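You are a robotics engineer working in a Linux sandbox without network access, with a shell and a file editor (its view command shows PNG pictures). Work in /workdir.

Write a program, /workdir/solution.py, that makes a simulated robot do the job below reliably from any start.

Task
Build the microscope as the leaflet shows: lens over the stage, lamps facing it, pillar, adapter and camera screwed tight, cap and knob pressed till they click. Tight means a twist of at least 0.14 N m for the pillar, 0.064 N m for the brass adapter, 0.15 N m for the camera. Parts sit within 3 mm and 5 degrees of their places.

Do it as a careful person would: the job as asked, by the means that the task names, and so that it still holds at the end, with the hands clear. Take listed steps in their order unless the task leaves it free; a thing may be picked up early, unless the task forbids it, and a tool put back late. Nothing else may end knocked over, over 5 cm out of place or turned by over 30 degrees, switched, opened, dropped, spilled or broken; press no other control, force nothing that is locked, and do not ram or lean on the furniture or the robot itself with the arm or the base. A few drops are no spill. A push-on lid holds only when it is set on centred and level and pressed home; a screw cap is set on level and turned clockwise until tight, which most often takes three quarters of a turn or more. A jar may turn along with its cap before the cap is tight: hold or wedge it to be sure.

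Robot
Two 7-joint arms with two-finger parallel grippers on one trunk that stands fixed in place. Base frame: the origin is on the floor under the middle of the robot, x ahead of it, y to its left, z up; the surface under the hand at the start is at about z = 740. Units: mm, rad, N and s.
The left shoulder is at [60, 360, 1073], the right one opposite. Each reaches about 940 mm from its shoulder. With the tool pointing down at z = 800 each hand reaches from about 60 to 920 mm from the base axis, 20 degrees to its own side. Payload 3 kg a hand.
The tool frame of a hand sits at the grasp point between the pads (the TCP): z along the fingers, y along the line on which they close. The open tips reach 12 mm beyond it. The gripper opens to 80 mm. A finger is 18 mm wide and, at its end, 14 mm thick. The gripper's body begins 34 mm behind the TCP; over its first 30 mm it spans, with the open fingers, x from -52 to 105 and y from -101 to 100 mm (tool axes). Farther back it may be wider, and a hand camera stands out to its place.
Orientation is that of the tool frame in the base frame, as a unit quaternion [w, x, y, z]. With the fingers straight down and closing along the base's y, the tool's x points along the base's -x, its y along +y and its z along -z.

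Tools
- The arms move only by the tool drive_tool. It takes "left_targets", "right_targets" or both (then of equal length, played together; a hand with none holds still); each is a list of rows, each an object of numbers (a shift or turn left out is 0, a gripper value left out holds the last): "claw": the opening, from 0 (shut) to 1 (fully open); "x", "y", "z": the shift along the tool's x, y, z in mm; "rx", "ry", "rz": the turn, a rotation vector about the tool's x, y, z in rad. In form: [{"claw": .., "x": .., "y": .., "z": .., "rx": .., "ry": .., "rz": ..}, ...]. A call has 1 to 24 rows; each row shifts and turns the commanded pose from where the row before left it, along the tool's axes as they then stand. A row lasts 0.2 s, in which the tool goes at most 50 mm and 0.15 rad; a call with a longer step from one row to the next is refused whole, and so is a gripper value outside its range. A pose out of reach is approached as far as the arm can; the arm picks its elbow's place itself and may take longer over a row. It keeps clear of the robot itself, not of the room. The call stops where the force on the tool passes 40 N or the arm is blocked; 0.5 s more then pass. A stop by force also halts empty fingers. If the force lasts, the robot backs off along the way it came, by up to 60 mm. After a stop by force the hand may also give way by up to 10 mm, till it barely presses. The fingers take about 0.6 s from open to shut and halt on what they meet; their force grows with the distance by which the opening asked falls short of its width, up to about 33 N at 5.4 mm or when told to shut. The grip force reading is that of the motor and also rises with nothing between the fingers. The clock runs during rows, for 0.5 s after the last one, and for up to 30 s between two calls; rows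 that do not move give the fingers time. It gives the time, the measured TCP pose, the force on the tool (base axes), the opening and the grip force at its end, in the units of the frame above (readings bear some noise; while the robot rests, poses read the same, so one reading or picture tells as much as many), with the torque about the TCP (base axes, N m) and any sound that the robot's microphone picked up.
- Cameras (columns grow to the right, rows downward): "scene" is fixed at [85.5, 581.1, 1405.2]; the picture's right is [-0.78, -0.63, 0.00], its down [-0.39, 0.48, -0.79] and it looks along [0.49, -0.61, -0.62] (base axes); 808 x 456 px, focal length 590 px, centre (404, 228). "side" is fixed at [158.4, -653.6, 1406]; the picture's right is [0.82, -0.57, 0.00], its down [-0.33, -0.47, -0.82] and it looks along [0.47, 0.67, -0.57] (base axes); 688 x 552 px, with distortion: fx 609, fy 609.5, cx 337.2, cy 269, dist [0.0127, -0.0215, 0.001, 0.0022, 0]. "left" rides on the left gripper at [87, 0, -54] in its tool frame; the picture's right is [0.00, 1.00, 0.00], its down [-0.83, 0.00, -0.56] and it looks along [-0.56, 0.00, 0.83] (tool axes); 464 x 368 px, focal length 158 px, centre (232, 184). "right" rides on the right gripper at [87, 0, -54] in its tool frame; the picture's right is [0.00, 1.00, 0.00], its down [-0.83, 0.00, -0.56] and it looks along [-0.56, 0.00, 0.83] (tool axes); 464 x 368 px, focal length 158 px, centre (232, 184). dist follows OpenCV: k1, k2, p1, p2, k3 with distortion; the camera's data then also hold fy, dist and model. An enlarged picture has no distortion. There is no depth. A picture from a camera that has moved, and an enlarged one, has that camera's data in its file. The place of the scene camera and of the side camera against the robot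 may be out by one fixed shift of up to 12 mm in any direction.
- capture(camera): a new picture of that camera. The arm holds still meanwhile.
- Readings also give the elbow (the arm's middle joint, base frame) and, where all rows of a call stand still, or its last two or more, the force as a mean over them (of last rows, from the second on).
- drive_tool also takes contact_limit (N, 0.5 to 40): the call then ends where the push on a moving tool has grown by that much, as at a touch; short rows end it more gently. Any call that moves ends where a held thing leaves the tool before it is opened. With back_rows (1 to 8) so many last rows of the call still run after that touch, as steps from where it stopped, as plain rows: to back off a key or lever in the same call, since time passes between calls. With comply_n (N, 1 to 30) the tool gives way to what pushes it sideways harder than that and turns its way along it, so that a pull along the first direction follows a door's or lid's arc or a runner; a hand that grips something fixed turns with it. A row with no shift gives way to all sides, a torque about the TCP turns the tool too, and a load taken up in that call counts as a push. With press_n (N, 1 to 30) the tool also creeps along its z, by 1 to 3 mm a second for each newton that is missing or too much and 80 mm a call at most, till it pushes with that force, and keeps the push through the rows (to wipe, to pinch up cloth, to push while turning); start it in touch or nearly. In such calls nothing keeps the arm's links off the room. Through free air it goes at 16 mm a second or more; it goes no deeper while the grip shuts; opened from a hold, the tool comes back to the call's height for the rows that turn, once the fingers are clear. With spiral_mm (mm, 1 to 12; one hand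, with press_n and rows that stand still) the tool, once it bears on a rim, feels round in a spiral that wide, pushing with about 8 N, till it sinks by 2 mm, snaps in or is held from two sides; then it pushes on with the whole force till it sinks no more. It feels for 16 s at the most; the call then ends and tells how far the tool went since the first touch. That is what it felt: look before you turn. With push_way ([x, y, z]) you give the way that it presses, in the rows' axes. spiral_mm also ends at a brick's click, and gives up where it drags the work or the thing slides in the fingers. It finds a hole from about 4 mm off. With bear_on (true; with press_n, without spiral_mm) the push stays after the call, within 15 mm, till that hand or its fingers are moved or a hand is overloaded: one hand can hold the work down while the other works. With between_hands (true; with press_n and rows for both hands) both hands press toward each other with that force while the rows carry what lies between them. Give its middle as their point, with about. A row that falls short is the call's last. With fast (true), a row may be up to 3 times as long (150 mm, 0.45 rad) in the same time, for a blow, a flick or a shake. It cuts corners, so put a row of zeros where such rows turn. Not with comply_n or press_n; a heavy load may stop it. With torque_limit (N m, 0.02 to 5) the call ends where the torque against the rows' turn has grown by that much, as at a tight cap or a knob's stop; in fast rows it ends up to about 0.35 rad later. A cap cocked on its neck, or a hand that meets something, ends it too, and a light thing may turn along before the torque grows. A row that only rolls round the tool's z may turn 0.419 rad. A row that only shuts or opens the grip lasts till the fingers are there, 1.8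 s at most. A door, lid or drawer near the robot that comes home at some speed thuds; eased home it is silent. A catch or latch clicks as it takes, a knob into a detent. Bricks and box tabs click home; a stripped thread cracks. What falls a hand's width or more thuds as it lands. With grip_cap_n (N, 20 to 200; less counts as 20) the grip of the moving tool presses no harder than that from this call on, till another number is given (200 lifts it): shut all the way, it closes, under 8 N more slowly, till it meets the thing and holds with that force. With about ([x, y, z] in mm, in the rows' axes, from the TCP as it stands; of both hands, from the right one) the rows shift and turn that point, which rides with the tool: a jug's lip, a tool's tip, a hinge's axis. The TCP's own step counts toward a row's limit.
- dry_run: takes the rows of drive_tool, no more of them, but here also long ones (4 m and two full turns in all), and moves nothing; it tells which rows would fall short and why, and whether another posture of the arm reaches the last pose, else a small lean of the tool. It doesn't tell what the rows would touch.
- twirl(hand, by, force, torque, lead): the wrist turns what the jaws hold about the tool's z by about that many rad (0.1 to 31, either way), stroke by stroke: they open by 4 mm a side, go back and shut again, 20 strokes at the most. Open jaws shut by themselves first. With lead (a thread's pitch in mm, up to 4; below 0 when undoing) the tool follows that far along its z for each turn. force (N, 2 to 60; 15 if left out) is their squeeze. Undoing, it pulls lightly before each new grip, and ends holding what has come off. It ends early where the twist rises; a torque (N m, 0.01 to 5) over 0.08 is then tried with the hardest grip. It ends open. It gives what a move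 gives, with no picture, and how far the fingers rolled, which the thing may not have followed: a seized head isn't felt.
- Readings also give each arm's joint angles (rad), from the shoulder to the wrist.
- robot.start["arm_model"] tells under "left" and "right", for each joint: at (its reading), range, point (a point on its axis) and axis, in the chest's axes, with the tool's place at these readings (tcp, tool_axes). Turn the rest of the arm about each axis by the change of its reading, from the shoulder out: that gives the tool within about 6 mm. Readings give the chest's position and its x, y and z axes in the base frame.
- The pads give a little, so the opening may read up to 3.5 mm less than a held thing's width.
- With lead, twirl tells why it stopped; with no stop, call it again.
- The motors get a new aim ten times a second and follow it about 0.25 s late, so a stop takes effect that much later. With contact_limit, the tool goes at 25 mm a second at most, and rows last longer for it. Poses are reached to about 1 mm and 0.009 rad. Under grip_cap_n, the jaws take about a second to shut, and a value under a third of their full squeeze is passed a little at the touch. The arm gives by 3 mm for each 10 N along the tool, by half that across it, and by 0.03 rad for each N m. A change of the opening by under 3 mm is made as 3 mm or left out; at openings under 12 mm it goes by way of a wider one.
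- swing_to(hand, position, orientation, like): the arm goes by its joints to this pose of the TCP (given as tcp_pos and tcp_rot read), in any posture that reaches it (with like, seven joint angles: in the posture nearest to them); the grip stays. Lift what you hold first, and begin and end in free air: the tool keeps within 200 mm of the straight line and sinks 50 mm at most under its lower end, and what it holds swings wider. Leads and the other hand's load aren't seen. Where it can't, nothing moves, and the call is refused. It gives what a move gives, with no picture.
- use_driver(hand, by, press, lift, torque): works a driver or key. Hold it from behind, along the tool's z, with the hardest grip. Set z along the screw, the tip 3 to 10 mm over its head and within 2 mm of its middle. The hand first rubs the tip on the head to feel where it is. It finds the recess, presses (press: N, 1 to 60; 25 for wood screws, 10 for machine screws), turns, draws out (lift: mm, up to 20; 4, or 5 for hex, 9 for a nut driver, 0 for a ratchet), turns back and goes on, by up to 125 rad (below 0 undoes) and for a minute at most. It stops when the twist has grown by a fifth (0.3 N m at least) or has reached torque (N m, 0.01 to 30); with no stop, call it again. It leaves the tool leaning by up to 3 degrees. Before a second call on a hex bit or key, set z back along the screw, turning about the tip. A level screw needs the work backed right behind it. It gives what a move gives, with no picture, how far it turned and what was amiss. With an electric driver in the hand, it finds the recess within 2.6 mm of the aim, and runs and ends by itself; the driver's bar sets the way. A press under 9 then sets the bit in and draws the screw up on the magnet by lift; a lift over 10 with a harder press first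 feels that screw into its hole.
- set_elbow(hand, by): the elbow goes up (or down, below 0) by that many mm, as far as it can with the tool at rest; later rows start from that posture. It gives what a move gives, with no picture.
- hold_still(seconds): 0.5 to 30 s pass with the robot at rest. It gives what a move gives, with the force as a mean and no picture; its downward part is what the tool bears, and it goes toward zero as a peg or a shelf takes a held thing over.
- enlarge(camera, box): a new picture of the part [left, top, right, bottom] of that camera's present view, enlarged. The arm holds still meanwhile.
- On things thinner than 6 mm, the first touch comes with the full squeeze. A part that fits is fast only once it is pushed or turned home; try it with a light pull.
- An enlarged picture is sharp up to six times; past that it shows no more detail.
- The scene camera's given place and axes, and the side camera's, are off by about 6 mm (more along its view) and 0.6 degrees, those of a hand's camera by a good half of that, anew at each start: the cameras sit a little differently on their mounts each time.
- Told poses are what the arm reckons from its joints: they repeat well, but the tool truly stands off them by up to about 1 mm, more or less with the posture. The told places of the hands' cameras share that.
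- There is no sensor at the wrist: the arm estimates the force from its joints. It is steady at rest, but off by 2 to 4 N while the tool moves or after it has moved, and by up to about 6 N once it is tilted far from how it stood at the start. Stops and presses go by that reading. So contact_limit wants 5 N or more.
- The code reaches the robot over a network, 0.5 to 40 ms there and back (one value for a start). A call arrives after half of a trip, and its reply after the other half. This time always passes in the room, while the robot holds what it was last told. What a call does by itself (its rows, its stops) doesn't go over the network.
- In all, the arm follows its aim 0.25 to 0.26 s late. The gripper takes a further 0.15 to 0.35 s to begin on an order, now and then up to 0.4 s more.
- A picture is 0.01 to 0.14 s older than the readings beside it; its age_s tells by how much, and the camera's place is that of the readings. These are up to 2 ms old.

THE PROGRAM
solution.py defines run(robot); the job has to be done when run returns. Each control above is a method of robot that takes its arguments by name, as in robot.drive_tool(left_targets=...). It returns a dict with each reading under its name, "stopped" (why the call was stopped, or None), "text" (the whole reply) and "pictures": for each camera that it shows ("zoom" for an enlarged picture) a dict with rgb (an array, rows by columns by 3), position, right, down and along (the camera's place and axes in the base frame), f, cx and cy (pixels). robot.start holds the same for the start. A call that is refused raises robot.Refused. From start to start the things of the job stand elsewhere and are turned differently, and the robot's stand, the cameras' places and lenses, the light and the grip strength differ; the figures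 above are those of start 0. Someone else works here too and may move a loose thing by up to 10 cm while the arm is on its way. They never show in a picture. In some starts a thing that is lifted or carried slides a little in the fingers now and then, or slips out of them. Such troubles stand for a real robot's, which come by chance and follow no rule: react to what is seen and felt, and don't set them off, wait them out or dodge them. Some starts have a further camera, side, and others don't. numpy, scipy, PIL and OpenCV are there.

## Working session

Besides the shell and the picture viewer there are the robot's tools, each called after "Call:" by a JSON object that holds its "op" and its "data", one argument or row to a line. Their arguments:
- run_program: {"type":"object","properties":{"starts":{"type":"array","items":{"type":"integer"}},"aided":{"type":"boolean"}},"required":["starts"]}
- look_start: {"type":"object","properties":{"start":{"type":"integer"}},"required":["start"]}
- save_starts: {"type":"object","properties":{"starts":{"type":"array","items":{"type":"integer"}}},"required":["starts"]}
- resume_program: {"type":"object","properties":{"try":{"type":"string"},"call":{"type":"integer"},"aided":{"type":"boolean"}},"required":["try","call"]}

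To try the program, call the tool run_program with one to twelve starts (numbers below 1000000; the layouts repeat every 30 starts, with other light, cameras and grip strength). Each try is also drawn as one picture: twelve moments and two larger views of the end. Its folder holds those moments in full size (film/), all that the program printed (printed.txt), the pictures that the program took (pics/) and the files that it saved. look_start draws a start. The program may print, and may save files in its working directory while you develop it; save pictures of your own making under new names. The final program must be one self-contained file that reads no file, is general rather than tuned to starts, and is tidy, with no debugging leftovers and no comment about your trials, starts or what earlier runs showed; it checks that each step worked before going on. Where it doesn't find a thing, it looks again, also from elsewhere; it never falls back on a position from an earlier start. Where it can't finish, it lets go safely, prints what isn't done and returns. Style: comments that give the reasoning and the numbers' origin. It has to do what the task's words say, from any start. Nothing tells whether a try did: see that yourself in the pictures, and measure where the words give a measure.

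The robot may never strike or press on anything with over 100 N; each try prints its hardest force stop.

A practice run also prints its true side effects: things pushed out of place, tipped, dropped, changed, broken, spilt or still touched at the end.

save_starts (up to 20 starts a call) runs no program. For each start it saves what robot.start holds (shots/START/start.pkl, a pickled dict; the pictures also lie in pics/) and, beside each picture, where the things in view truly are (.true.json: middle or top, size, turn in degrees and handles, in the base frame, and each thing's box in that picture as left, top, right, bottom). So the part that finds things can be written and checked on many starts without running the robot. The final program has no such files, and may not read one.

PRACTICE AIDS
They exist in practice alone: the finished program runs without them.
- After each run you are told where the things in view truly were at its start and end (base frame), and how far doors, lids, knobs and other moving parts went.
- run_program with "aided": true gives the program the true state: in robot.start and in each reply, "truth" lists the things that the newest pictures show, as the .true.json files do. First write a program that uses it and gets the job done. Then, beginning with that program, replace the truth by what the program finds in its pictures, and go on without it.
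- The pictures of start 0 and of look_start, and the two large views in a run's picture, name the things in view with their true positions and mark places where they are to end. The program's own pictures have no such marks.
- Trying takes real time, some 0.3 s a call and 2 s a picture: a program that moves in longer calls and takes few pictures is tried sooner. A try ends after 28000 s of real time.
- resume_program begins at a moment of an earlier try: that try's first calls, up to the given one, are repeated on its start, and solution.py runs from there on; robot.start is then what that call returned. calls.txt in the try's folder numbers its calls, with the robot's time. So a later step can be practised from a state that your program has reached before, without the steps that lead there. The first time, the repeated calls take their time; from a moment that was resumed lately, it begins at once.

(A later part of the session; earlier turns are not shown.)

```bash
cd /workdir; python3 -c "
import pickle,numpy as np
from PIL import Image
for g in range(5):
    ims=[]
    for s in range(g*6,g*6+6):
        d=pickle.load(open(f'shots/{s}/start.pkl','rb'))
        ims.append(d['pictures']['scene']['rgb'])
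        print(s,[ (c,p['rgb'].shape,round(p['f'])) for c,p in d['pictures'].items()], d['pictures']['scene']['position'], d['left_tcp_pos'], d['right_tcp_pos'], d['chest position'])
    H=max(i.shape[0] for i in ims);W=max(i.shape[1] for i in ims)
    M=np.zeros((3*H,2*W,3),np.uint8)
    for k,i in enumerate(ims): M[(k//2)*H:(k//2)*H+i.shape[0],(k%2)*W:(k%2)*W+i.shape[1]]=i
    Image.fromarray(M).save(f'pics/m{g}.png')
"
```

```text
0 [('scene', (456, 808, 3), 590), ('right', (368, 464, 3), 158), ('left', (368, 464, 3), 158), ('side', (552, 688, 3), 609)] [  85.5  581.1 1405.2] [628.4, 215.1, 1055.0] [617.1, -250.8, 1017.0] [0.1, -0.1, 1073.1]
1 [('scene', (456, 808, 3), 470), ('right', (368, 464, 3), 158), ('left', (368, 464, 3), 158), ('side', (552, 688, 3), 605)] [ 848.9  408.6 1638.6] [461.3, 307.0, 995.2] [601.4, -206.9, 1077.6] [0.0, 0.0, 1073.0]
2 [('scene', (456, 808, 3), 526), ('right', (368, 464, 3), 158), ('left', (368, 464, 3), 158), ('side', (552, 688, 3), 695)] [ 956.7  305.3 1555.3] [506.9, 263.1, 1034.3] [595.7, -157.5, 1006.3] [0.1, -0.0, 1072.9]
3 [('scene', (456, 808, 3), 542), ('right', (368, 464, 3), 158), ('left', (368, 464, 3), 158), ('side', (552, 688, 3), 679)] [ 978.9  751.3 1414.2] [436.6, 364.2, 1063.0] [672.3, -177.9, 1037.7] [0.0, -0.0, 1073.0]
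4 [('scene', (456, 808, 3), 469), ('right', (368, 464, 3), 158), ('left', (368, 464, 3), 158), ('side', (552, 688, 3), 754)] [ 907.6  292.8 1665. ] [521.9, 182.7, 1003.7] [650.8, -235.1, 1043.3] [-0.1, 0.0, 1072.9]
5 [('scene', (456, 808, 3), 600), ('right', (368, 464, 3), 158), ('left', (368, 464, 3), 158), ('side', (552, 688, 3), 753)] [ 910.   498.7 1540.4] [547.2, 309.4, 1044.1] [591.2, -172.1, 1044.9] [-0.0, 0.1, 1072.9]
6 [('scene', (456, 808, 3), 601), ('right', (368, 464, 3), 158), ('left', (368, 464, 3), 158), ('side', (552, 688, 3), 754)] [ 403.   706.9 1421.5] [639.0, 141.9, 1089.7] [491.1, -281.4, 1015.9] [-0.1, -0.1, 1072.9]
7 [('scene', (456, 808, 3), 508), ('right', (368, 464, 3), 158), ('left', (368, 464, 3), 158), ('side', (552, 688, 3), 587)] [1111.9 -103.8 1585.8] [625.8, 221.8, 1050.7] [509.9, -188.1, 1045.7] [-0.1, 0.1, 1073.1]
8 [('scene', (456, 808, 3), 626), ('right', (368, 464, 3), 158), ('left', (368, 464, 3), 158), ('side', (552, 688, 3), 754)] [ 252.7 -541.6 1450.2] [471.3, 354.8, 1023.5] [574.3, -33.2, 1035.0] [-0.1, 0.0, 1073.0]
9 [('scene', (456, 808, 3), 476), ('right', (368, 464, 3), 158), ('left', (368, 464, 3), 158), ('side', (552, 688, 3), 562)] [1021.8  457.5 1448.9] [473.0, 224.0, 1067.7] [557.0, -279.9, 1014.5] [0.0, 0.1, 1073.1]
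10 [('scene', (456, 808, 3), 574), ('right', (368, 464, 3), 158), ('left', (368, 464, 3), 158), ('side', (552, 688, 3), 754)] [  46.5 -603.3 1424.4] [593.9, 237.8, 1001.7] [521.9, -290.6, 1073.9] [-0.1, 0.1, 1073.0]
11 [('scene', (456, 808, 3), 626), ('right', (368, 464, 3), 158), ('left', (368, 464, 3), 158), ('side', (552, 688, 3), 754)] [  88.4 -609.7 1371.7] [610.2, 237.2, 1088.4] [656.5, -222.4, 1078.3] [0.1, 0.1, 1072.9]
12 [('scene', (456, 808, 3), 524), ('right', (368, 464, 3), 158), ('left', (368, 464, 3), 158), ('side', (552, 688, 3), 527)] [ 419.7  726.6 1403.8] [501.0, 175.3, 1013.8] [456.4, -250.6, 1087.1] [0.1, 0.1, 1072.9]
13 [('scene', (456, 808, 3), 468), ('right', (368, 464, 3), 158), ('left', (368, 464, 3), 158), ('side', (552, 688, 3), 754)] [ 811.  -510.9 1568.9] [548.3, 239.7, 990.6] [477.8, -206.6, 990.2] [-0.0, 0.1, 1073.0]
14 [('scene', (456, 808, 3), 469), ('right', (368, 464, 3), 158), ('left', (368, 464, 3), 158), ('side', (552, 688, 3), 754)] [ 913.4 -325.3 1608. ] [488.7, 228.1, 1090.1] [493.2, -148.3, 1025.9] [-0.0, 0.1, 1072.9]
15 [('scene', (456, 808, 3), 547), ('right', (368, 464, 3), 158), ('left', (368, 464, 3), 158), ('side', (552, 688, 3), 735)] [ 258.9 -624.9 1474.1] [507.4, 277.7, 1052.2] [579.2, -156.8, 1087.7] [0.1, -0.1, 1073.1]
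16 [('scene', (456, 808, 3), 537), ('right', (368, 464, 3), 158), ('left', (368, 464, 3), 158), ('side', (552, 688, 3), 510)] [ 604.1  721.5 1506.1] [458.0, 294.9, 1017.8] [643.3, -235.0, 1081.2] [0.0, 0.1, 1073.1]
17 [('scene', (456, 808, 3), 626), ('right', (368, 464, 3), 158), ('left', (368, 464, 3), 158), ('side', (552, 688, 3), 754)] [ 169.  -611.4 1390.2] [482.7, 246.5, 1015.8] [607.4, -156.1, 1022.0] [-0.1, 0.0, 1073.0]
18 [('scene', (456, 808, 3), 507), ('right', (368, 464, 3), 158), ('left', (368, 464, 3), 158), ('side', (552, 688, 3), 586)] [ 726.7 -607.1 1453.7] [594.0, 224.5, 1034.1] [464.5, -253.2, 1007.3] [0.1, 0.1, 1072.9]
19 [('scene', (456, 808, 3), 464), ('right', (368, 464, 3), 158), ('left', (368, 464, 3), 158), ('side', (552, 688, 3), 562)] [ 900.7 -661.3 1418.8] [611.4, 152.6, 988.0] [513.3, -264.8, 1019.6] [0.0, 0.1, 1073.0]
20 [('scene', (456, 808, 3), 485), ('right', (368, 464, 3), 158), ('left', (368, 464, 3), 158), ('side', (552, 688, 3), 741)] [ 763.8 -543.5 1487.2] [489.3, 387.7, 1026.9] [481.0, -61.6, 1007.6] [-0.1, -0.0, 1072.9]
21 [('scene', (456, 808, 3), 626), ('right', (368, 464, 3), 158), ('left', (368, 464, 3), 158), ('side', (552, 688, 3), 527)] [ 934.5 -798.2 1699.2] [522.2, 343.5, 1018.7] [569.8, -169.2, 1012.9] [-0.0, -0.2, 1073.0]
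22 [('scene', (456, 808, 3), 541), ('right', (368, 464, 3), 158), ('left', (368, 464, 3), 158), ('side', (552, 688, 3), 546)] [ 726.2  754.4 1439.8] [502.2, 360.8, 1061.0] [587.8, -142.8, 1018.8] [-0.0, 0.2, 1073.1]
23 [('scene', (456, 808, 3), 470), ('right', (368, 464, 3), 158), ('left', (368, 464, 3), 158), ('side', (552, 688, 3), 754)] [ 924.9  426.1 1530.3] [545.5, 220.3, 1019.0] [607.5, -299.8, 1034.5] [0.0, -0.0, 1073.1]
24 [('scene', (456, 808, 3), 626), ('right', (368, 464, 3), 158), ('left', (368, 464, 3), 158), ('side', (552, 688, 3), 662)] [ 947.2 -866.1 1825.6] [658.2, 138.7, 1078.2] [496.3, -292.8, 1091.6] [-0.0, 0.1, 1072.9]
25 [('scene', (456, 808, 3), 425), ('right', (368, 464, 3), 158), ('left', (368, 464, 3), 158), ('side', (552, 688, 3), 612)] [ 544.5 -499.5 1613.7] [513.4, 198.8, 1016.3] [501.1, -182.7, 1046.3] [-0.2, 0.2, 1073.2]
26 [('scene', (456, 808, 3), 475), ('right', (368, 464, 3), 158), ('left', (368, 464, 3), 158), ('side', (552, 688, 3), 497)] [ 992.7 -431.8 1521.1] [572.2, 394.0, 1000.7] [580.4, -157.8, 1003.4] [-0.2, -0.2, 1072.8]
27 [('scene', (456, 808, 3), 556), ('right', (368, 464, 3), 158), ('left', (368, 464, 3), 158), ('side', (552, 688, 3), 623)] [ 846.6  656.4 1415.4] [558.5, 185.4, 1026.7] [545.1, -196.6, 1020.9] [-0.0, 0.1, 1073.0]
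28 [('scene', (456, 808, 3), 588), ('right', (368, 464, 3), 158), ('left', (368, 464, 3), 158), ('side', (552, 688, 3), 754)] [ 354.1 -643.5 1354.3] [464.4, 375.5, 991.7] [408.5, -51.2, 1066.9] [0.1, 0.1, 1073.0]
29 [('scene', (456, 808, 3), 626), ('right', (368, 464, 3), 158), ('left', (368, 464, 3), 158), ('side', (552, 688, 3), 678)] [ 836.6  990.5 1586.1] [487.3, 200.5, 1003.7] [527.4, -242.2, 1061.0] [-0.1, 0.1, 1073.0]
```

View /workdir/pics/m0.png

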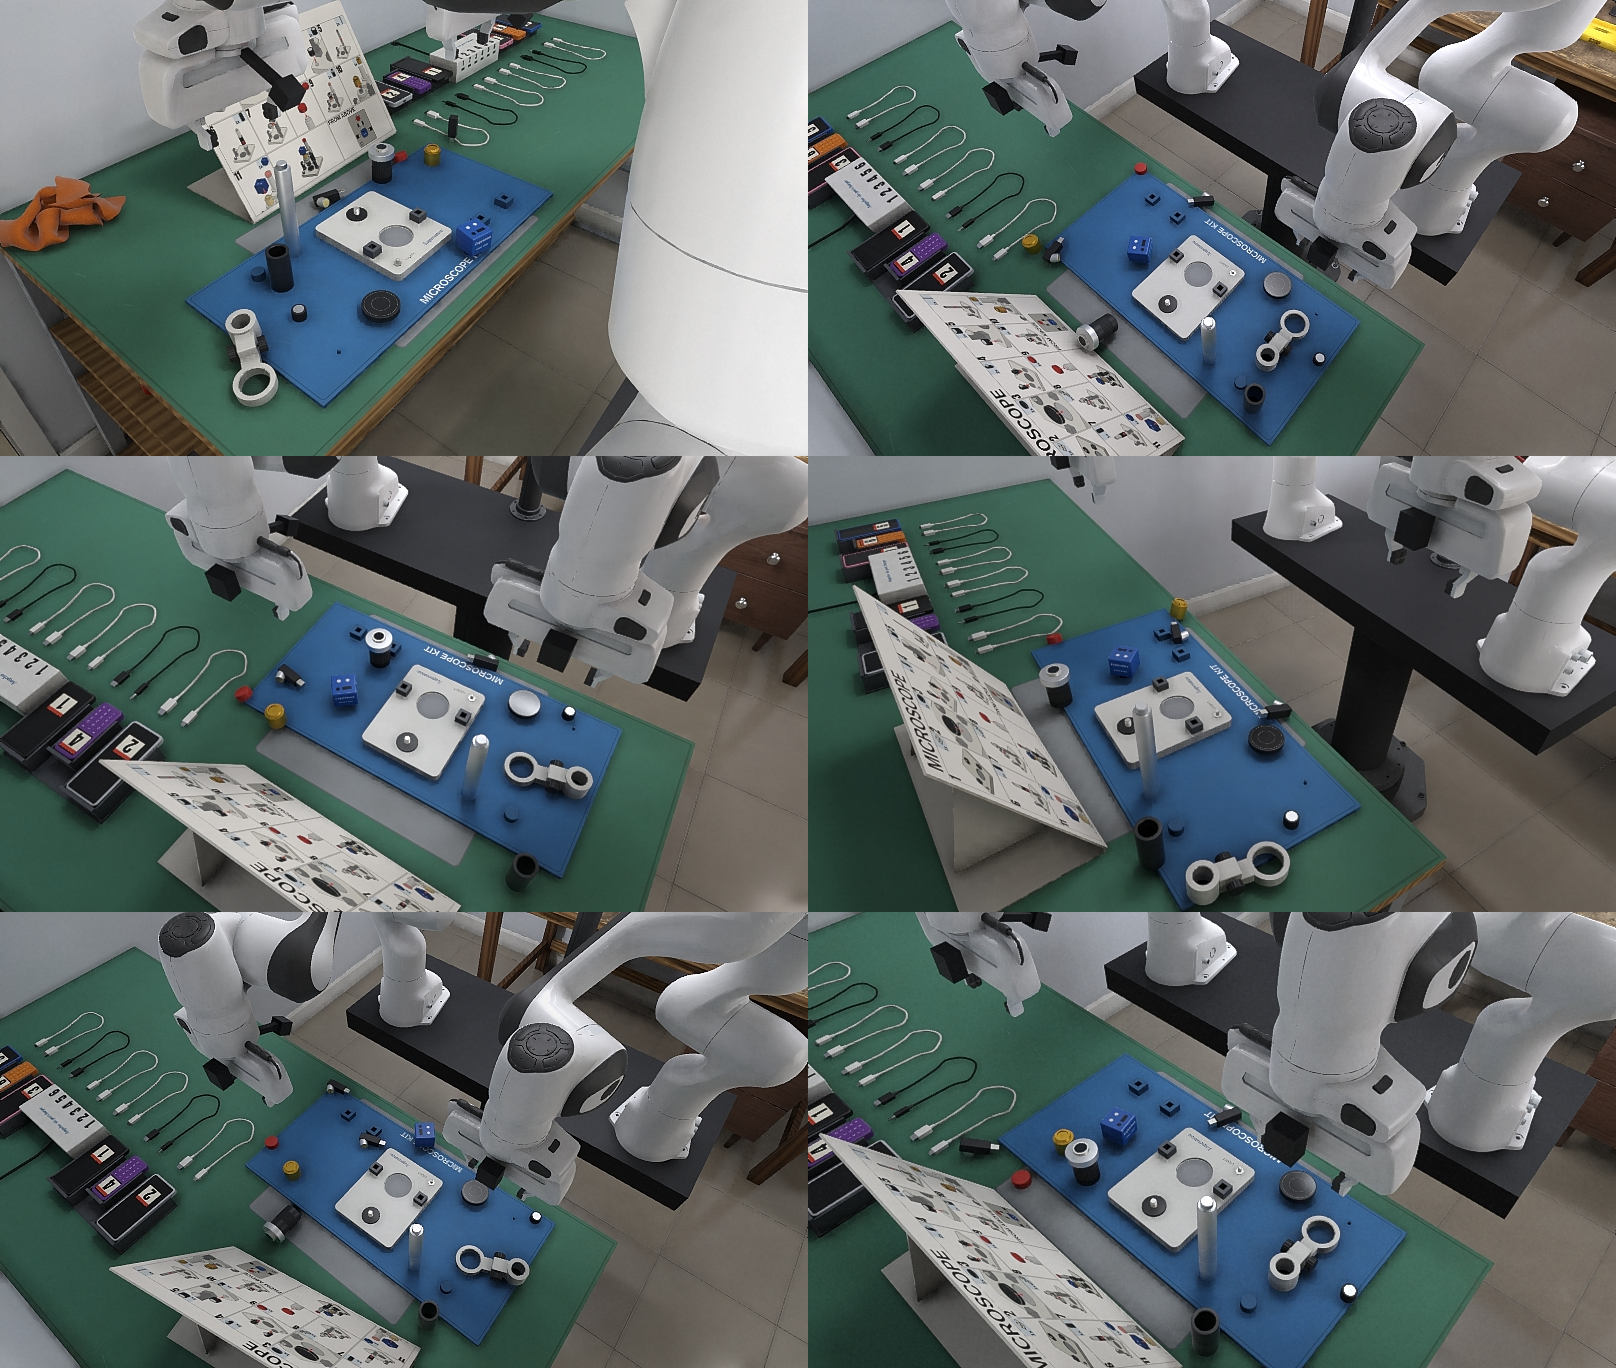

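View /workdir/pics/m1.png

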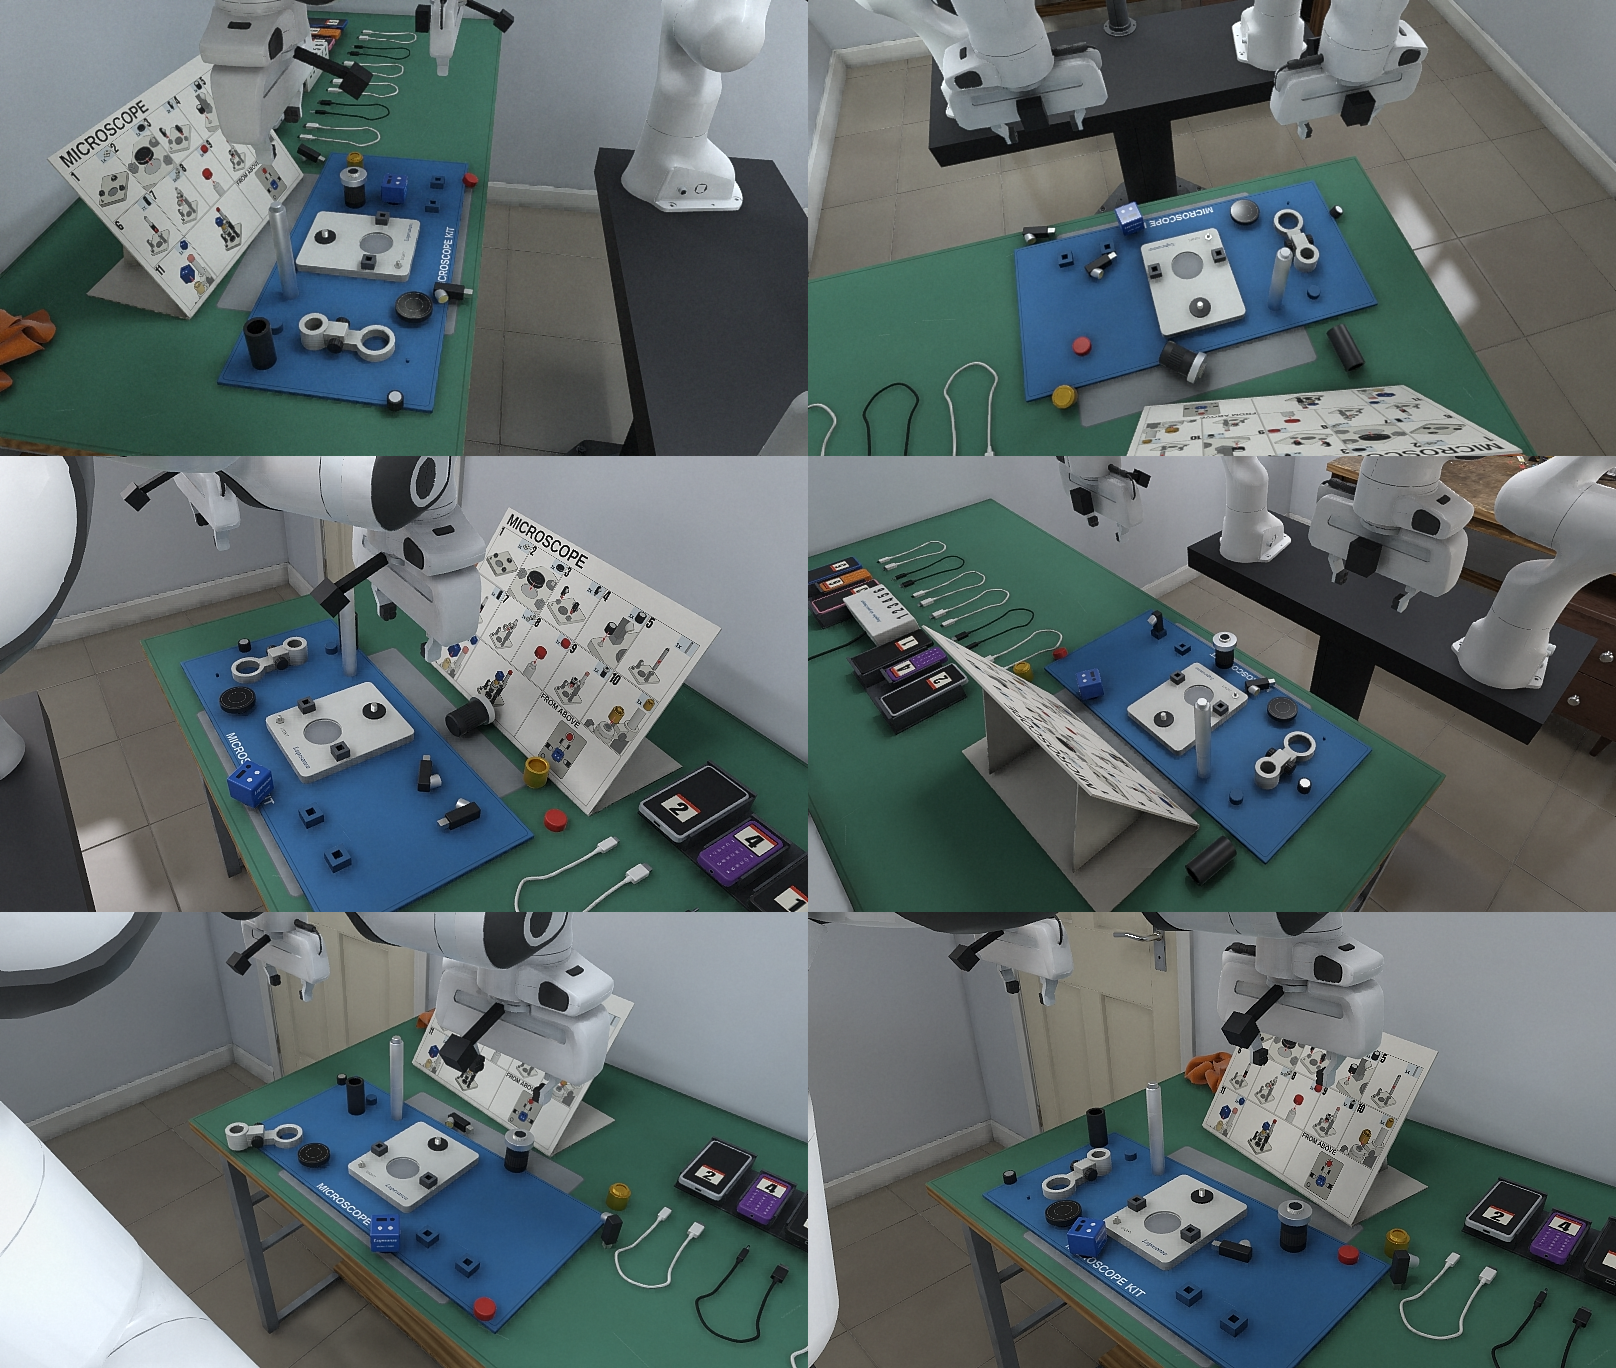

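```bash
cd /workdir; mkdir -p dev; cat > dev/tr.py <<'E'
import json
def truth(s):
    T={}
    for c in ['scene','side','left','right']:
        try: d=json.load(open(f'/workdir/shots/{s}/pics/000_{c}.true.json'))
        except: continue
        for t in d['things']:
            T[(t['name'],tuple(t.get('centre',[])))]=t
    return list(T.values())
E
python3 -c "
import sys; sys.path.insert(0,'dev')
from tr import *
for name in ['microscope foot','microscope leaflet','brass adapter','camera','dimmer knob','focus arm','height sleeve','lamp','pillar cap','zoom lens']:
    print(name)
    o=[]
    for s in range(30):
        T=truth(s); f=[t for t in T if t['name']=='microscope foot'][0]['centre']
        if name=='microscope foot': f=[0,0,0]
        for t in T:
            if t['name']==name:
                c=t['centre']; o.append('%d:(%d,%d,%d)y%d t%d'%(s,c[0]-f[0],c[1]-f[1],c[2],t['yaw'],t['tilt']))
    print('  '.join(o))
"
cat > solution.py <<'E'
import numpy as np
from PIL import Image
def run(robot):
    r=robot.drive_tool(right_targets=[dict(x=40,y=-20,z=-10)]*6,left_targets=[dict(x=40,y=20,z=-10)]*6)
    print(r['text']); print(r['pictures'].keys())
    r=robot.capture(camera='scene'); print(r['text'])
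    r=robot.enlarge(camera='scene',box=[430,40,730,370]); print(r['text'])
    for k,p in r['pictures'].items(): print(k,{a:(b if a!='rgb' else b.shape) for a,b in p.items()})
    for b in ([470,40,620,190],[560,90,730,250],[430,150,590,300],[520,200,680,370]):
        r=robot.enlarge(camera='scene',box=b)
    r=robot.enlarge(camera='right',box=[150,100,310,260]); print(r['text'])
    for k,p in r['pictures'].items(): print(k,{a:(b if a!='rgb' else b.shape) for a,b in p.items()})
E
```

```text
microscope foot
0:(608,-15,764)y-90 t0  1:(558,85,764)y-90 t0  2:(508,85,764)y-90 t0  3:(708,135,764)y-90 t0  4:(558,-15,764)y-90 t0  5:(508,85,764)y-90 t0  6:(608,-65,764)y-90 t0  7:(658,-15,764)y-90 t0  8:(558,135,764)y-90 t0  9:(608,-15,764)y-90 t0  10:(608,-65,764)y-90 t0  11:(658,-15,764)y-90 t0  12:(658,-15,764)y-90 t0  13:(608,35,764)y-90 t0  14:(608,-15,764)y-90 t0  15:(508,35,764)y-90 t0  16:(608,35,764)y-90 t0  17:(608,35,764)y-90 t0  18:(508,-15,764)y-90 t0  19:(608,-65,764)y-90 t0  20:(608,85,764)y-90 t0  21:(608,85,764)y-90 t0  22:(558,85,764)y-90 t0  23:(608,-15,764)y-90 t0  24:(658,-65,764)y-90 t0  25:(658,-15,764)y-90 t0  26:(608,35,764)y-90 t0  27:(658,-15,764)y-90 t0  28:(558,85,764)y-90 t0  29:(608,35,764)y-90 t0
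microscope leaflet
0:(310,-90,873)y-88 t0  6:(291,-20,873)y-98 t0  8:(321,-111,873)y-91 t0  11:(321,-29,873)y-103 t0  15:(309,100,873)y-91 t0  18:(318,25,873)y-94 t0  19:(289,0,873)y-90 t0  24:(314,32,873)y-90 t0
brass adapter
0:(81,-247,766)y28 t0  1:(150,-328,758)y173 t0  2:(134,-227,766)y-167 t0  3:(-180,-272,762)y70 t17  4:(85,-205,766)y-90 t0  5:(70,-203,766)y149 t0  6:(65,-246,766)y-113 t0  7:(150,-245,762)y-142 t17  8:(202,-231,758)y-14 t180  9:(176,-315,758)y168 t0  10:(179,-299,758)y-76 t0  11:(173,-296,758)y-120 t0  12:(151,-219,762)y-85 t17  13:(90,-233,766)y-102 t0  14:(69,-298,766)y106 t0  15:(87,-323,762)y-76 t19  16:(173,-262,757)y-97 t90  17:(65,-217,766)y-96 t0  18:(92,-254,766)y-119 t0  19:(157,-201,758)y-96 t0  20:(118,-291,766)y-174 t0  21:(173,-305,758)y-56 t0  22:(150,-306,762)y161 t16  23:(161,-221,758)y174 t0  24:(167,-251,758)y16 t0  25:(114,-200,766)y83 t0  26:(153,-259,762)y79 t15  27:(-198,-253,757)y-87 t90  28:(89,-247,766)y164 t0  29:(178,-262,758)y-8 t0
camera
0:(-139,-68,771)y75 t0  1:(12,-128,771)y34 t0  2:(32,-149,771)y-52 t0  3:(1,-149,771)y135 t0  4:(-162,-28,771)y-140 t0  5:(-9,-154,771)y14 t0  6:(-34,-152,771)y-90 t0  7:(-153,-82,771)y-80 t0  8:(-164,-58,771)y30 t0  9:(108,-168,771)y64 t0  10:(-163,-97,771)y-44 t0  11:(-138,47,771)y28 t0  12:(-33,-137,771)y29 t0  13:(-61,-154,771)y-27 t0  14:(-141,-50,771)y117 t0  15:(103,-169,771)y115 t0  16:(-58,-126,771)y-46 t0  17:(5,-134,771)y51 t0  18:(-134,-74,771)y98 t0  19:(26,-130,771)y-89 t0  20:(-137,-22,771)y165 t0  21:(113,-141,771)y-134 t0  22:(152,-58,767)y-136 t17  23:(-2,-119,771)y-27 t0  24:(184,-155,762)y18 t90  25:(-186,-187,767)y56 t16  26:(-176,8,768)y57 t27  27:(-32,-153,771)y-125 t0  28:(-162,-74,771)y39 t0  29:(-46,-130,771)y167 t0
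dimmer knob
0:(-28,223,756)y83 t0  1:(-44,290,756)y-165 t0  2:(-141,216,756)y-161 t0  3:(-58,280,756)y40 t0  4:(-145,270,756)y31 t0  5:(-18,299,756)y-15 t0  6:(-115,308,756)y-23 t0  7:(-71,319,753)y175 t30  8:(-50,290,756)y-10 t0  9:(-9,272,756)y-108 t0  10:(91,306,756)y44 t0  11:(-110,306,756)y146 t0  12:(-160,283,756)y65 t0  13:(-162,220,756)y154 t0  14:(22,271,756)y-43 t0  15:(-91,249,756)y-89 t0  16:(-139,327,751)y-1 t90  17:(-81,264,756)y148 t0  18:(-74,287,756)y147 t0  19:(-141,323,752)y-5 t23  20:(-23,299,756)y-137 t0  21:(-136,282,756)y48 t0  22:(-68,282,756)y-53 t0  23:(-177,236,752)y110 t24  24:(-185,210,751)y-89 t90  25:(29,319,753)y-156 t30  26:(-133,330,751)y-170 t90  27:(-113,295,756)y-113 t0  28:(-134,260,756)y160 t0  29:(-61,303,756)y-142 t0
focus arm
0:(-39,324,763)y-122 t8  1:(-29,215,765)y-90 t0  2:(-4,227,765)y12 t0  3:(50,310,765)y-101 t0  4:(-1,251,765)y21 t0  5:(-29,215,765)y-90 t0  6:(-29,215,765)y-90 t0  7:(-29,215,765)y-90 t0  8:(-29,215,765)y-90 t0  9:(-29,215,765)y-90 t0  10:(-144,250,765)y53 t0  11:(-29,215,765)y-90 t0  12:(-32,304,765)y-176 t0  13:(19,240,765)y110 t0  14:(-92,291,765)y10 t0  15:(22,329,763)y-173 t5  16:(-29,215,765)y-90 t0  17:(19,271,765)y-85 t0  18:(-1,218,765)y176 t0  19:(-33,250,765)y-4 t0  20:(-144,262,765)y119 t0  21:(23,277,765)y139 t0  22:(5,193,765)y-1 t0  23:(-29,215,765)y-90 t0  24:(-20,278,765)y-47 t0  25:(-75,306,765)y176 t0  26:(33,303,765)y-149 t0  27:(-22,260,765)y31 t0  28:(-43,311,765)y-143 t0  29:(-29,215,765)y-90 t0
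height sleeve
0:(43,193,783)y28 t0  1:(99,244,783)y-23 t0  2:(168,254,775)y150 t0  3:(134,228,783)y70 t0  4:(153,211,775)y135 t0  5:(161,195,775)y-150 t0  6:(82,264,783)y141 t0  7:(197,215,757)y-87 t90  8:(120,201,783)y44 t0  9:(191,253,757)y86 t90  10:(44,205,783)y104 t0  11:(81,294,783)y-174 t0  12:(211,232,775)y-123 t0  13:(167,233,775)y-82 t0  14:(185,278,758)y91 t90  15:(133,284,783)y-105 t0  16:(169,231,775)y-40 t0  17:(45,192,783)y-63 t0  18:(119,277,783)y-126 t0  19:(96,232,783)y171 t0  20:(40,294,783)y90 t0  21:(163,249,775)y69 t0  22:(194,226,757)y-89 t90  23:(56,287,783)y139 t0  24:(97,232,783)y178 t0  25:(97,286,783)y-67 t0  26:(191,241,758)y-84 t90  27:(82,284,783)y-7 t0  28:(184,287,758)y94 t90  29:(99,254,783)y103 t0
lamp
0:(142,-15,756)y151 t96  0:(109,-361,770)y-69 t0  1:(-181,-131,754)y-127 t99  1:(125,-271,757)y105 t90  2:(-176,30,754)y-165 t95  2:(55,-261,757)y-11 t90  3:(-168,83,757)y-95 t105  3:(-143,-201,757)y160 t90  4:(-79,-117,757)y17 t90  4:(-150,-286,757)y7 t90  5:(-156,-52,757)y-111 t90  5:(169,-311,748)y-40 t68  6:(-170,100,757)y88 t90  6:(172,-280,748)y-10 t68  7:(-73,-149,757)y21 t90  7:(-183,-260,749)y-12 t90  8:(71,-152,757)y-37 t90  8:(59,-232,757)y87 t90  9:(-137,69,757)y58 t90  9:(-102,-215,780)y0 t0  10:(151,26,749)y175 t90  10:(86,-329,770)y59 t0  11:(5,-117,757)y17 t90  11:(111,-338,770)y-43 t0  12:(-166,-149,757)y-159 t90  12:(-149,-309,758)y9 t106  13:(149,-112,753)y-70 t75  13:(80,-279,757)y65 t90  14:(-61,-143,757)y64 t90  14:(-137,-230,757)y11 t90  15:(-181,78,753)y-163 t94  15:(-170,-237,770)y-34 t0  16:(-147,3,757)y74 t90  16:(-172,-226,770)y54 t0  17:(-189,-120,751)y-77 t95  17:(143,-201,770)y96 t0  18:(-14,-127,757)y-155 t90  18:(-159,-282,757)y70 t90  19:(-166,-110,757)y125 t90  19:(-132,-250,757)y-100 t90  20:(145,20,755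)y47 t101  20:(-148,-286,757)y49 t90  21:(-174,176,754)y-174 t92  21:(-179,-197,770)y127 t0  22:(-121,-103,757)y-81 t90  22:(-175,-244,770)y-44 t0  23:(-78,-121,757)y23 t90  23:(52,-314,756)y-30 t104  24:(-124,-11,757)y-75 t90  24:(94,-214,757)y-91 t90  25:(-23,148,757)y-57 t90  25:(156,-267,757)y6 t90  26:(-82,-110,757)y38 t90  26:(-166,-277,757)y-85 t105  27:(-176,-145,754)y92 t72  27:(-180,-198,770)y103 t0  28:(157,-109,749)y131 t90  28:(-162,-257,757)y134 t90  29:(-167,-147,757)y95 t90  29:(116,-326,770)y-177 t0
pillar cap
0:(141,-216,753)y-122 t26  1:(-156,-301,755)y-155 t0  2:(122,-316,753)y15 t27  3:(82,-320,752)y-170 t21  4:(58,-300,755)y170 t0  5:(160,-207,747)y47 t0  6:(-173,-238,752)y-82 t23  7:(71,-209,755)y-10 t0  8:(176,-305,747)y-46 t0  9:(87,-319,752)y-63 t21  10:(-151,-280,755)y139 t0  11:(105,-254,755)y-178 t0  12:(155,-284,747)y129 t0  13:(171,-303,747)y19 t0  14:(140,-260,753)y-175 t30  15:(88,-236,755)y-93 t0  16:(62,-233,755)y158 t0  17:(111,-330,747)y70 t0  18:(-169,-221,753)y-130 t31  19:(175,-255,747)y79 t0  20:(-152,-221,755)y120 t0  21:(158,-235,747)y-117 t0  22:(69,-225,755)y-35 t0  23:(130,-290,755)y-64 t0  24:(169,-329,747)y167 t0  25:(56,-317,752)y164 t24  26:(60,-217,755)y-113 t0  27:(121,-301,755)y142 t0  28:(97,-314,754)y-175 t32  29:(-170,-279,753)y-138 t28
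zoom lens
0:(119,-134,784)y-32 t0  1:(192,-61,773)y24 t65  2:(-76,-142,784)y-101 t0  3:(132,-135,784)y-11 t0  4:(186,-131,763)y-91 t85  5:(85,-130,784)y-90 t0  6:(39,-130,784)y29 t0  7:(147,-51,767)y142 t94  8:(190,-85,763)y102 t85  9:(-144,-40,784)y25 t0  10:(129,-127,784)y-7 t0  11:(76,-175,784)y-19 t0  12:(-146,-25,784)y-131 t0  13:(32,-124,784)y123 t0  14:(110,-137,784)y-11 t0  15:(-156,-61,784)y83 t0  16:(80,-151,784)y85 t0  17:(-148,5,784)y157 t0  18:(184,-4,763)y111 t85  19:(-151,45,784)y-115 t0  20:(85,-130,784)y-90 t0  21:(194,-59,771)y-92 t68  22:(189,-4,763)y-99 t85  23:(-162,-177,784)y172 t0  24:(-141,-107,784)y-112 t0  25:(36,-143,784)y47 t0  26:(99,-118,784)y-81 t0  27:(100,-147,784)y-87 t0  28:(131,-170,784)y-110 t0  29:(182,53,773)y128 t62
```

Call:
{"op": "run_program", "data": {
  "starts": [8],
  "aided": true
}}

```text
start 8: the program ran to its end; ended at 3 s after 8 calls; force stops 0; side effects: none; picture: runs/003_start8/film.png
truly, at the start (base frame, mm): stage disc middle [443.0, 275.0, 761.0], turned -90.0 degrees; lamp middle [629.0, -17.0, 757.0], turned -37.0 degrees; lamp middle [617.0, -97.0, 757.0], turned 87.0 degrees; height sleeve middle [678.0, 336.0, 783.0], turned 44.0 degrees; focus arm middle [529.0, 350.0, 765.0], turned -90.0 degrees; zoom lens middle [748.0, 50.0, 763.0], turned 102.0 degrees; dimmer knob middle [508.0, 425.0, 756.0], turned -10.0 degrees; pillar middle [643.0, 265.0, 837.0], turned -90.0 degrees; pillar cap middle [734.0, -170.0, 747.0], turned -46.0 degrees; brass adapter middle [760.0, -96.0, 758.0], turned -14.0 degrees; camera middle [394.0, 77.0, 771.0], turned 30.0 degrees; microscope foot middle [558.0, 135.0, 764.0], turned -90.0 degrees; microscope work board middle [543.0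, 135.0, 751.0], turned -90.0 degrees; microscope leaflet middle [879.0, 24.0, 873.0], turned -91.0 degrees; white charging lead middle [667.0, -260.0, 742.0]; small flat plug middle [766.0, -234.0, 744.0], turned -90.0 degrees
truly, at the end (base frame, mm): stage disc middle [443.0, 275.0, 761.0], turned -90.0 degrees; lamp middle [629.0, -17.0, 757.0], turned -37.0 degrees; lamp middle [617.0, -97.0, 757.0], turned 87.0 degrees; height sleeve middle [678.0, 336.0, 783.0], turned 44.0 degrees; focus arm middle [529.0, 350.0, 765.0], turned -90.0 degrees; zoom lens middle [748.0, 50.0, 763.0], turned 102.0 degrees; dimmer knob middle [508.0, 425.0, 756.0], turned -10.0 degrees; pillar middle [643.0, 265.0, 837.0], turned -90.0 degrees; pillar cap middle [734.0, -170.0, 747.0], turned -46.0 degrees; brass adapter middle [760.0, -96.0, 758.0], turned -14.0 degrees; camera middle [394.0, 77.0, 771.0], turned 30.0 degrees
time: 2.5
left_tcp_pos: [231.5, 475.5, 1083.2]
left_tcp_rot: [0.001, 0.0, 1.0, 0.001]
left_wrist_force: [-1.6, -0.2, 0.8]
left_wrist_torque: [0.03, -0.11, -0.12]
left_width: 79.9
left_grasp_force: 0.0
left_joint angles: [-0.269, -1.279, -0.25, 2.923, -0.241, 1.489, -0.321]
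left_elbow: [-215.1, 305.2, 1239.9]
right_tcp_pos: [334.8, -153.3, 1094.7]
right_tcp_rot: [0.0, 0.0, 1.0, 0.0]
right_wrist_force: [0.2, -1.7, -1.1]
right_wrist_torque: [0.23, 0.0, -0.17]
right_width: 79.9
right_grasp_force: 0.0
right_joint angles: [0.506, -0.672, 0.122, 2.628, 0.082, 1.182, 0.571]
right_elbow: [-61.0, -415.1, 1371.0]
left joints allow a turn about the tool's z of: [4.014, -3.491]
right joints allow a turn about the tool's z of: [2.443, -5.236]
chest position: [-0.2, 0.0, 1073.0]
chest axes: [[1.0, 0.0, 0.0], [0.0, 1.0, 0.0], [0.0, 0.0, 1.0]]
dict_keys([])
taken
1.38 times; it has an f, cx and cy of its own
zoom {'position': array([ 252.7, -541.6, 1450.2]), 'right': array([ 0.8507, -0.5257,  0.    ]), 'down': array([-0.3296, -0.5333, -0.7791]), 'along': array([ 0.4095,  0.6627, -0.6269]), 'f': 865.6, 'cx': 249.7, 'cy': 259.8, 'age_s': 0.025, 'rgb': (456, 808, 3)}
2.30 times; it has an f, cx and cy of its own
zoom {'position': array([ 248.7, -153.2, 1147.7]), 'right': array([-1.1e-03,  1.0e+00,  3.0e-04]), 'down': array([8.260e-01, 8.000e-04, 5.637e-01]), 'along': array([ 5.637e-01,  8.000e-04, -8.260e-01]), 'f': 364.4, 'cx': 236.6, 'cy': 193.2, 'age_s': 0.051, 'rgb': (368, 464, 3)}
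```

```bash
cd /workdir; ls -R runs/003_start8 | head -50; cat runs/003_start8/calls.txt; python3 -c "
from PIL import Image
import glob
fs=sorted(glob.glob('runs/003_start8/pics/*zoom*.png'))
print(fs)
ims=[Image.open(f) for f in fs[1:5]]
M=Image.new('RGB',(1616,912))
for k,i in enumerate(ims): M.paste(i,((k%2)*808,(k//2)*456))
M.save('pics/a.png')"
```

```text
runs/003_start8:
calls.txt
film
film.png
pics
printed.txt
solution.py

runs/003_start8/film:
00_0s.png
01_0s.png
02_0s.png
03_3s.png
04_3s.png
05_3s.png
06_3s.png
07_3s.png
08_3s.png
09_3s.png
10_3s.png
11_3s.png

runs/003_start8/pics:
000_left.json
000_left.png
000_right.json
000_right.png
000_scene.json
000_scene.png
000_side.json
000_side.png
002_scene.json
002_scene.png
003_zoom.json
003_zoom.png
004_zoom.json
004_zoom.png
005_zoom.json
005_zoom.png
006_zoom.json
006_zoom.png
007_zoom.json
007_zoom.png
008_zoom.json
008_zoom.png
1 2.5 s drive_tool
2 2.5 s capture
3 2.5 s enlarge
4 2.6 s enlarge
5 2.6 s enlarge
6 2.6 s enlarge
7 2.6 s enlarge
8 2.6 s enlarge
['runs/003_start8/pics/003_zoom.png', 'runs/003_start8/pics/004_zoom.png', 'runs/003_start8/pics/005_zoom.png', 'runs/003_start8/pics/006_zoom.png', 'runs/003_start8/pics/007_zoom.png', 'runs/003_start8/pics/008_zoom.png']
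```

View /workdir/pics/a.png

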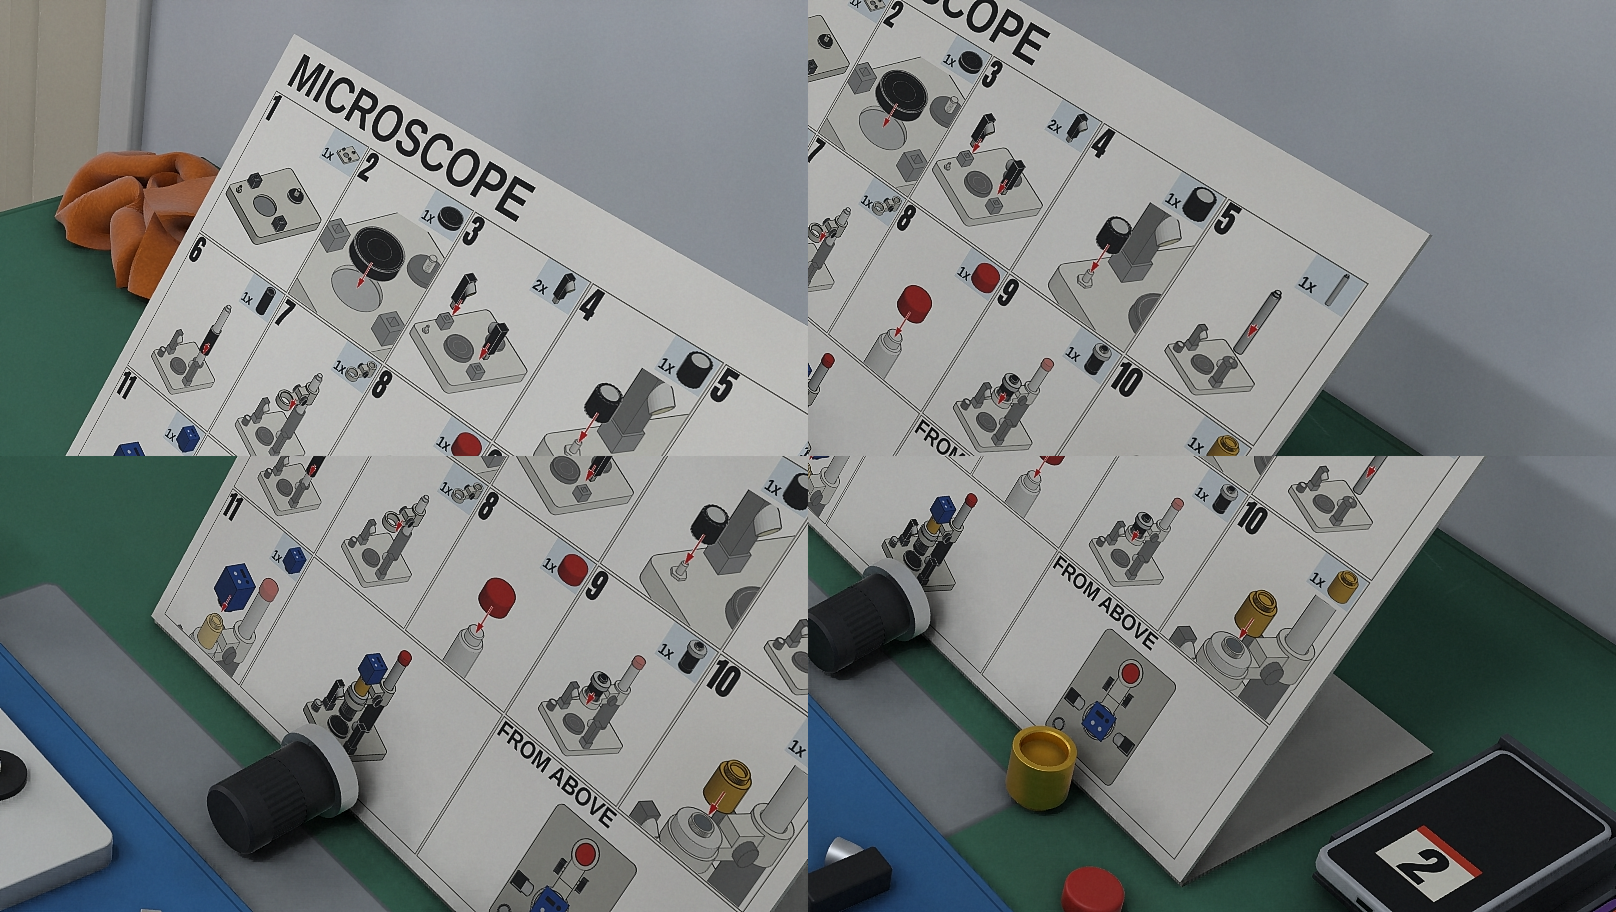

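```bash
cd /workdir; cat > solution.py <<'E'
import os,sys
def run(robot):
    print(os.getcwd(), os.listdir('.'), os.path.exists('/workdir/dev/tr.py'), os.cpu_count())
    print([a for a in dir(robot) if not a.startswith('_')])
    print(robot.start['truth'])
    r=robot.drive_tool(right_targets=[dict(x=10)])
    print({k:v for k,v in r.items() if k not in ('text',)})
    r=robot.dry_run(right_targets=[dict(x=-300),dict(ry=1.0),dict(x=-800)])
    print(r)
    r=robot.hold_still(seconds=0.5)
    print(r['text'])
    open('x.txt','w').write('hi')
E
```

```text
(no output)
```

Call:
{"op": "run_program", "data": {
  "starts": [0],
  "aided": true
}}

```text
start 0: the program ran to its end; ended at 2 s after 3 calls; force stops 0; side effects: none; picture: runs/004_start0/film.png
truly, at the start (base frame, mm): stage disc middle [493.0, 125.0, 761.0], turned -90.0 degrees; lamp middle [750.0, -30.0, 756.0], turned 151.0 degrees; lamp middle [717.0, -376.0, 770.0], turned -69.0 degrees; height sleeve middle [651.0, 178.0, 783.0], turned 28.0 degrees; focus arm middle [569.0, 309.0, 763.0], turned -122.0 degrees; zoom lens middle [727.0, -149.0, 784.0], turned -32.0 degrees; dimmer knob middle [580.0, 208.0, 756.0], turned 83.0 degrees; pillar middle [693.0, 115.0, 837.0], turned -90.0 degrees; pillar cap middle [749.0, -231.0, 753.0], turned -122.0 degrees; brass adapter middle [689.0, -262.0, 766.0], turned 28.0 degrees; camera middle [469.0, -83.0, 771.0], turned 75.0 degrees; white charging lead middle [717.0, -410.0, 742.0]; microscope foot middle [608.0, -15.0, 764.0], turned -90.0 degrees; microscope work board middle [593.0, -15.0, 751.0], turned -90.0 degrees; small flat plug middle [816.0, -384.0, 744.0], turned -90.0 degrees; microscope leaflet middle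 [918.0, -105.0, 873.0], turned -88.0 degrees
truly, at the end (base frame, mm): stage disc middle [493.0, 125.0, 761.0], turned -90.0 degrees; lamp middle [750.0, -30.0, 756.0], turned 151.0 degrees; lamp middle [717.0, -376.0, 770.0], turned -69.0 degrees; height sleeve middle [651.0, 178.0, 783.0], turned 28.0 degrees; focus arm middle [569.0, 309.0, 763.0], turned -122.0 degrees; zoom lens middle [727.0, -149.0, 784.0], turned -32.0 degrees; dimmer knob middle [580.0, 208.0, 756.0], turned 83.0 degrees; pillar middle [693.0, 115.0, 837.0], turned -90.0 degrees; pillar cap middle [749.0, -231.0, 753.0], turned -122.0 degrees; brass adapter middle [689.0, -262.0, 766.0], turned 28.0 degrees; camera middle [469.0, -83.0, 771.0], turned 75.0 degrees; white charging lead middle [717.0, -410.0, 742.0]; microscope foot middle [608.0, -15.0, 764.0], turned -90.0 degrees; microscope work board middle [593.0, -15.0, 751.0], turned -90.0 degrees; small flat plug middle [816.0, -384.0, 744.0], turned -90.0 degrees; microscope leaflet middle [918.0, -105.0, 873.0], turned -88.0 degrees
.0, 34.0], 'yaw': -122.0, 'tilt': 8, 'foot_top_z': [739.0, 788.0]}, {'name': 'zoom lens', 'centre': [727.0, -149.0, 784.0], 'size': [50.0, 50.0, 73.0], 'yaw': -32.0, 'tilt': 0, 'foot_top_z': [748.0, 821.0]}, {'name': 'dimmer knob', 'centre': [580.0, 208.0, 756.0], 'size': [22.0, 22.0, 17.0], 'yaw': 83.0, 'tilt': 0, 'foot_top_z': [748.0, 765.0]}, {'name': 'pillar', 'centre': [693.0, 115.0, 837.0], 'size': [25.0, 25.0, 178.0], 'yaw': -90.0, 'tilt': 0, 'foot_top_z': [748.0, 926.0]}, {'name': 'pillar cap', 'centre': [749.0, -231.0, 753.0], 'size': [30.0, 30.0, 14.0], 'yaw': -122.0, 'tilt': 26, 'foot_top_z': [737.0, 768.0]}, {'name': 'brass adapter', 'centre': [689.0, -262.0, 766.0], 'size': [34.0, 34.0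, 36.0], 'yaw': 28.0, 'tilt': 0, 'foot_top_z': [748.0, 784.0]}, {'name': 'camera', 'centre': [469.0, -83.0, 771.0], 'size': [44.0, 44.0, 46.0], 'yaw': 75.0, 'tilt': 0, 'foot_top_z': [748.0, 794.0]}, {'name': 'white charging lead', 'centre': [717.0, -410.0, 742.0], 'corners': [[661.0, -387.0, 742.0], [664.0, -437.0, 742.0], [797.0, -436.0, 744.0], [797.0, -384.0, 744.0]], 'top_z': 744.0}, {'name': 'microscope foot', 'centre': [608.0, -15.0, 764.0], 'size': [148.0, 188.0, 32.0], 'yaw': -90.0, 'tilt': 0, 'foot_top_z': [748.0, 780.0]}, {'name': 'microscope work board', 'centre': [593.0, -15.0, 751.0], 'size': [620.0, 300.0, 23.0], 'yaw': -90.0, 'tilt': 0, 'foot_top_z': [740.0, 763.0]}, {'name': 'small flat plug', 'centre': [816.0, -384.0, 744.0], 'size': [12.0, 8.0, 42.0], 'yaw': -90.0, 'tilt': 90, 'foot_top_z': [740.0, 748.0]}, {'name': 'microscope leaflet', 'centre': [918.0, -105.0, 873.0], 'size': [420.0, 193.0, 265.0], 'yaw': -88.0, 'tilt': 0, 'foot_top_z': [740.0, 1005.0]}], 'pictures': {}}
time: 2.3
left_tcp_pos: [628.4, 215.2, 1055.0]
left_tcp_rot: [0.0, -0.001, 1.0, 0.0]
left_wrist_force: [-0.1, 0.2, 0.2]
left_mean force: [-0.03, 0.24, 0.19]
left_wrist_torque: [0.01, -0.06, -0.03]
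left_width: 80.0
left_grasp_force: 0.0
left_joint angles: [0.176, 0.129, 0.075, 1.946, -0.01, 1.066, 0.258]
left_elbow: [179.0, 331.9, 1376.0]
right_tcp_pos: [606.6, -251.3, 1016.9]
right_tcp_rot: [0.001, -0.001, 1.0, 0.0]
right_wrist_force: [-0.1, -0.5, -0.1]
right_mean force: [-0.14, -0.47, -0.1]
right_wrist_torque: [0.01, 0.07, -0.01]
right_width: 80.0
right_grasp_force: 0.0
right_joint angles: [0.113, 0.086, 0.086, 2.108, -0.009, 0.948, 0.201]
right_elbow: [167.2, -341.0, 1380.9]
chest position: [0.1, -0.1, 1073.1]
chest axes: [[1.0, 0.0, 0.0], [0.0, 1.0, 0.0], [0.0, 0.0, 1.0]]
```

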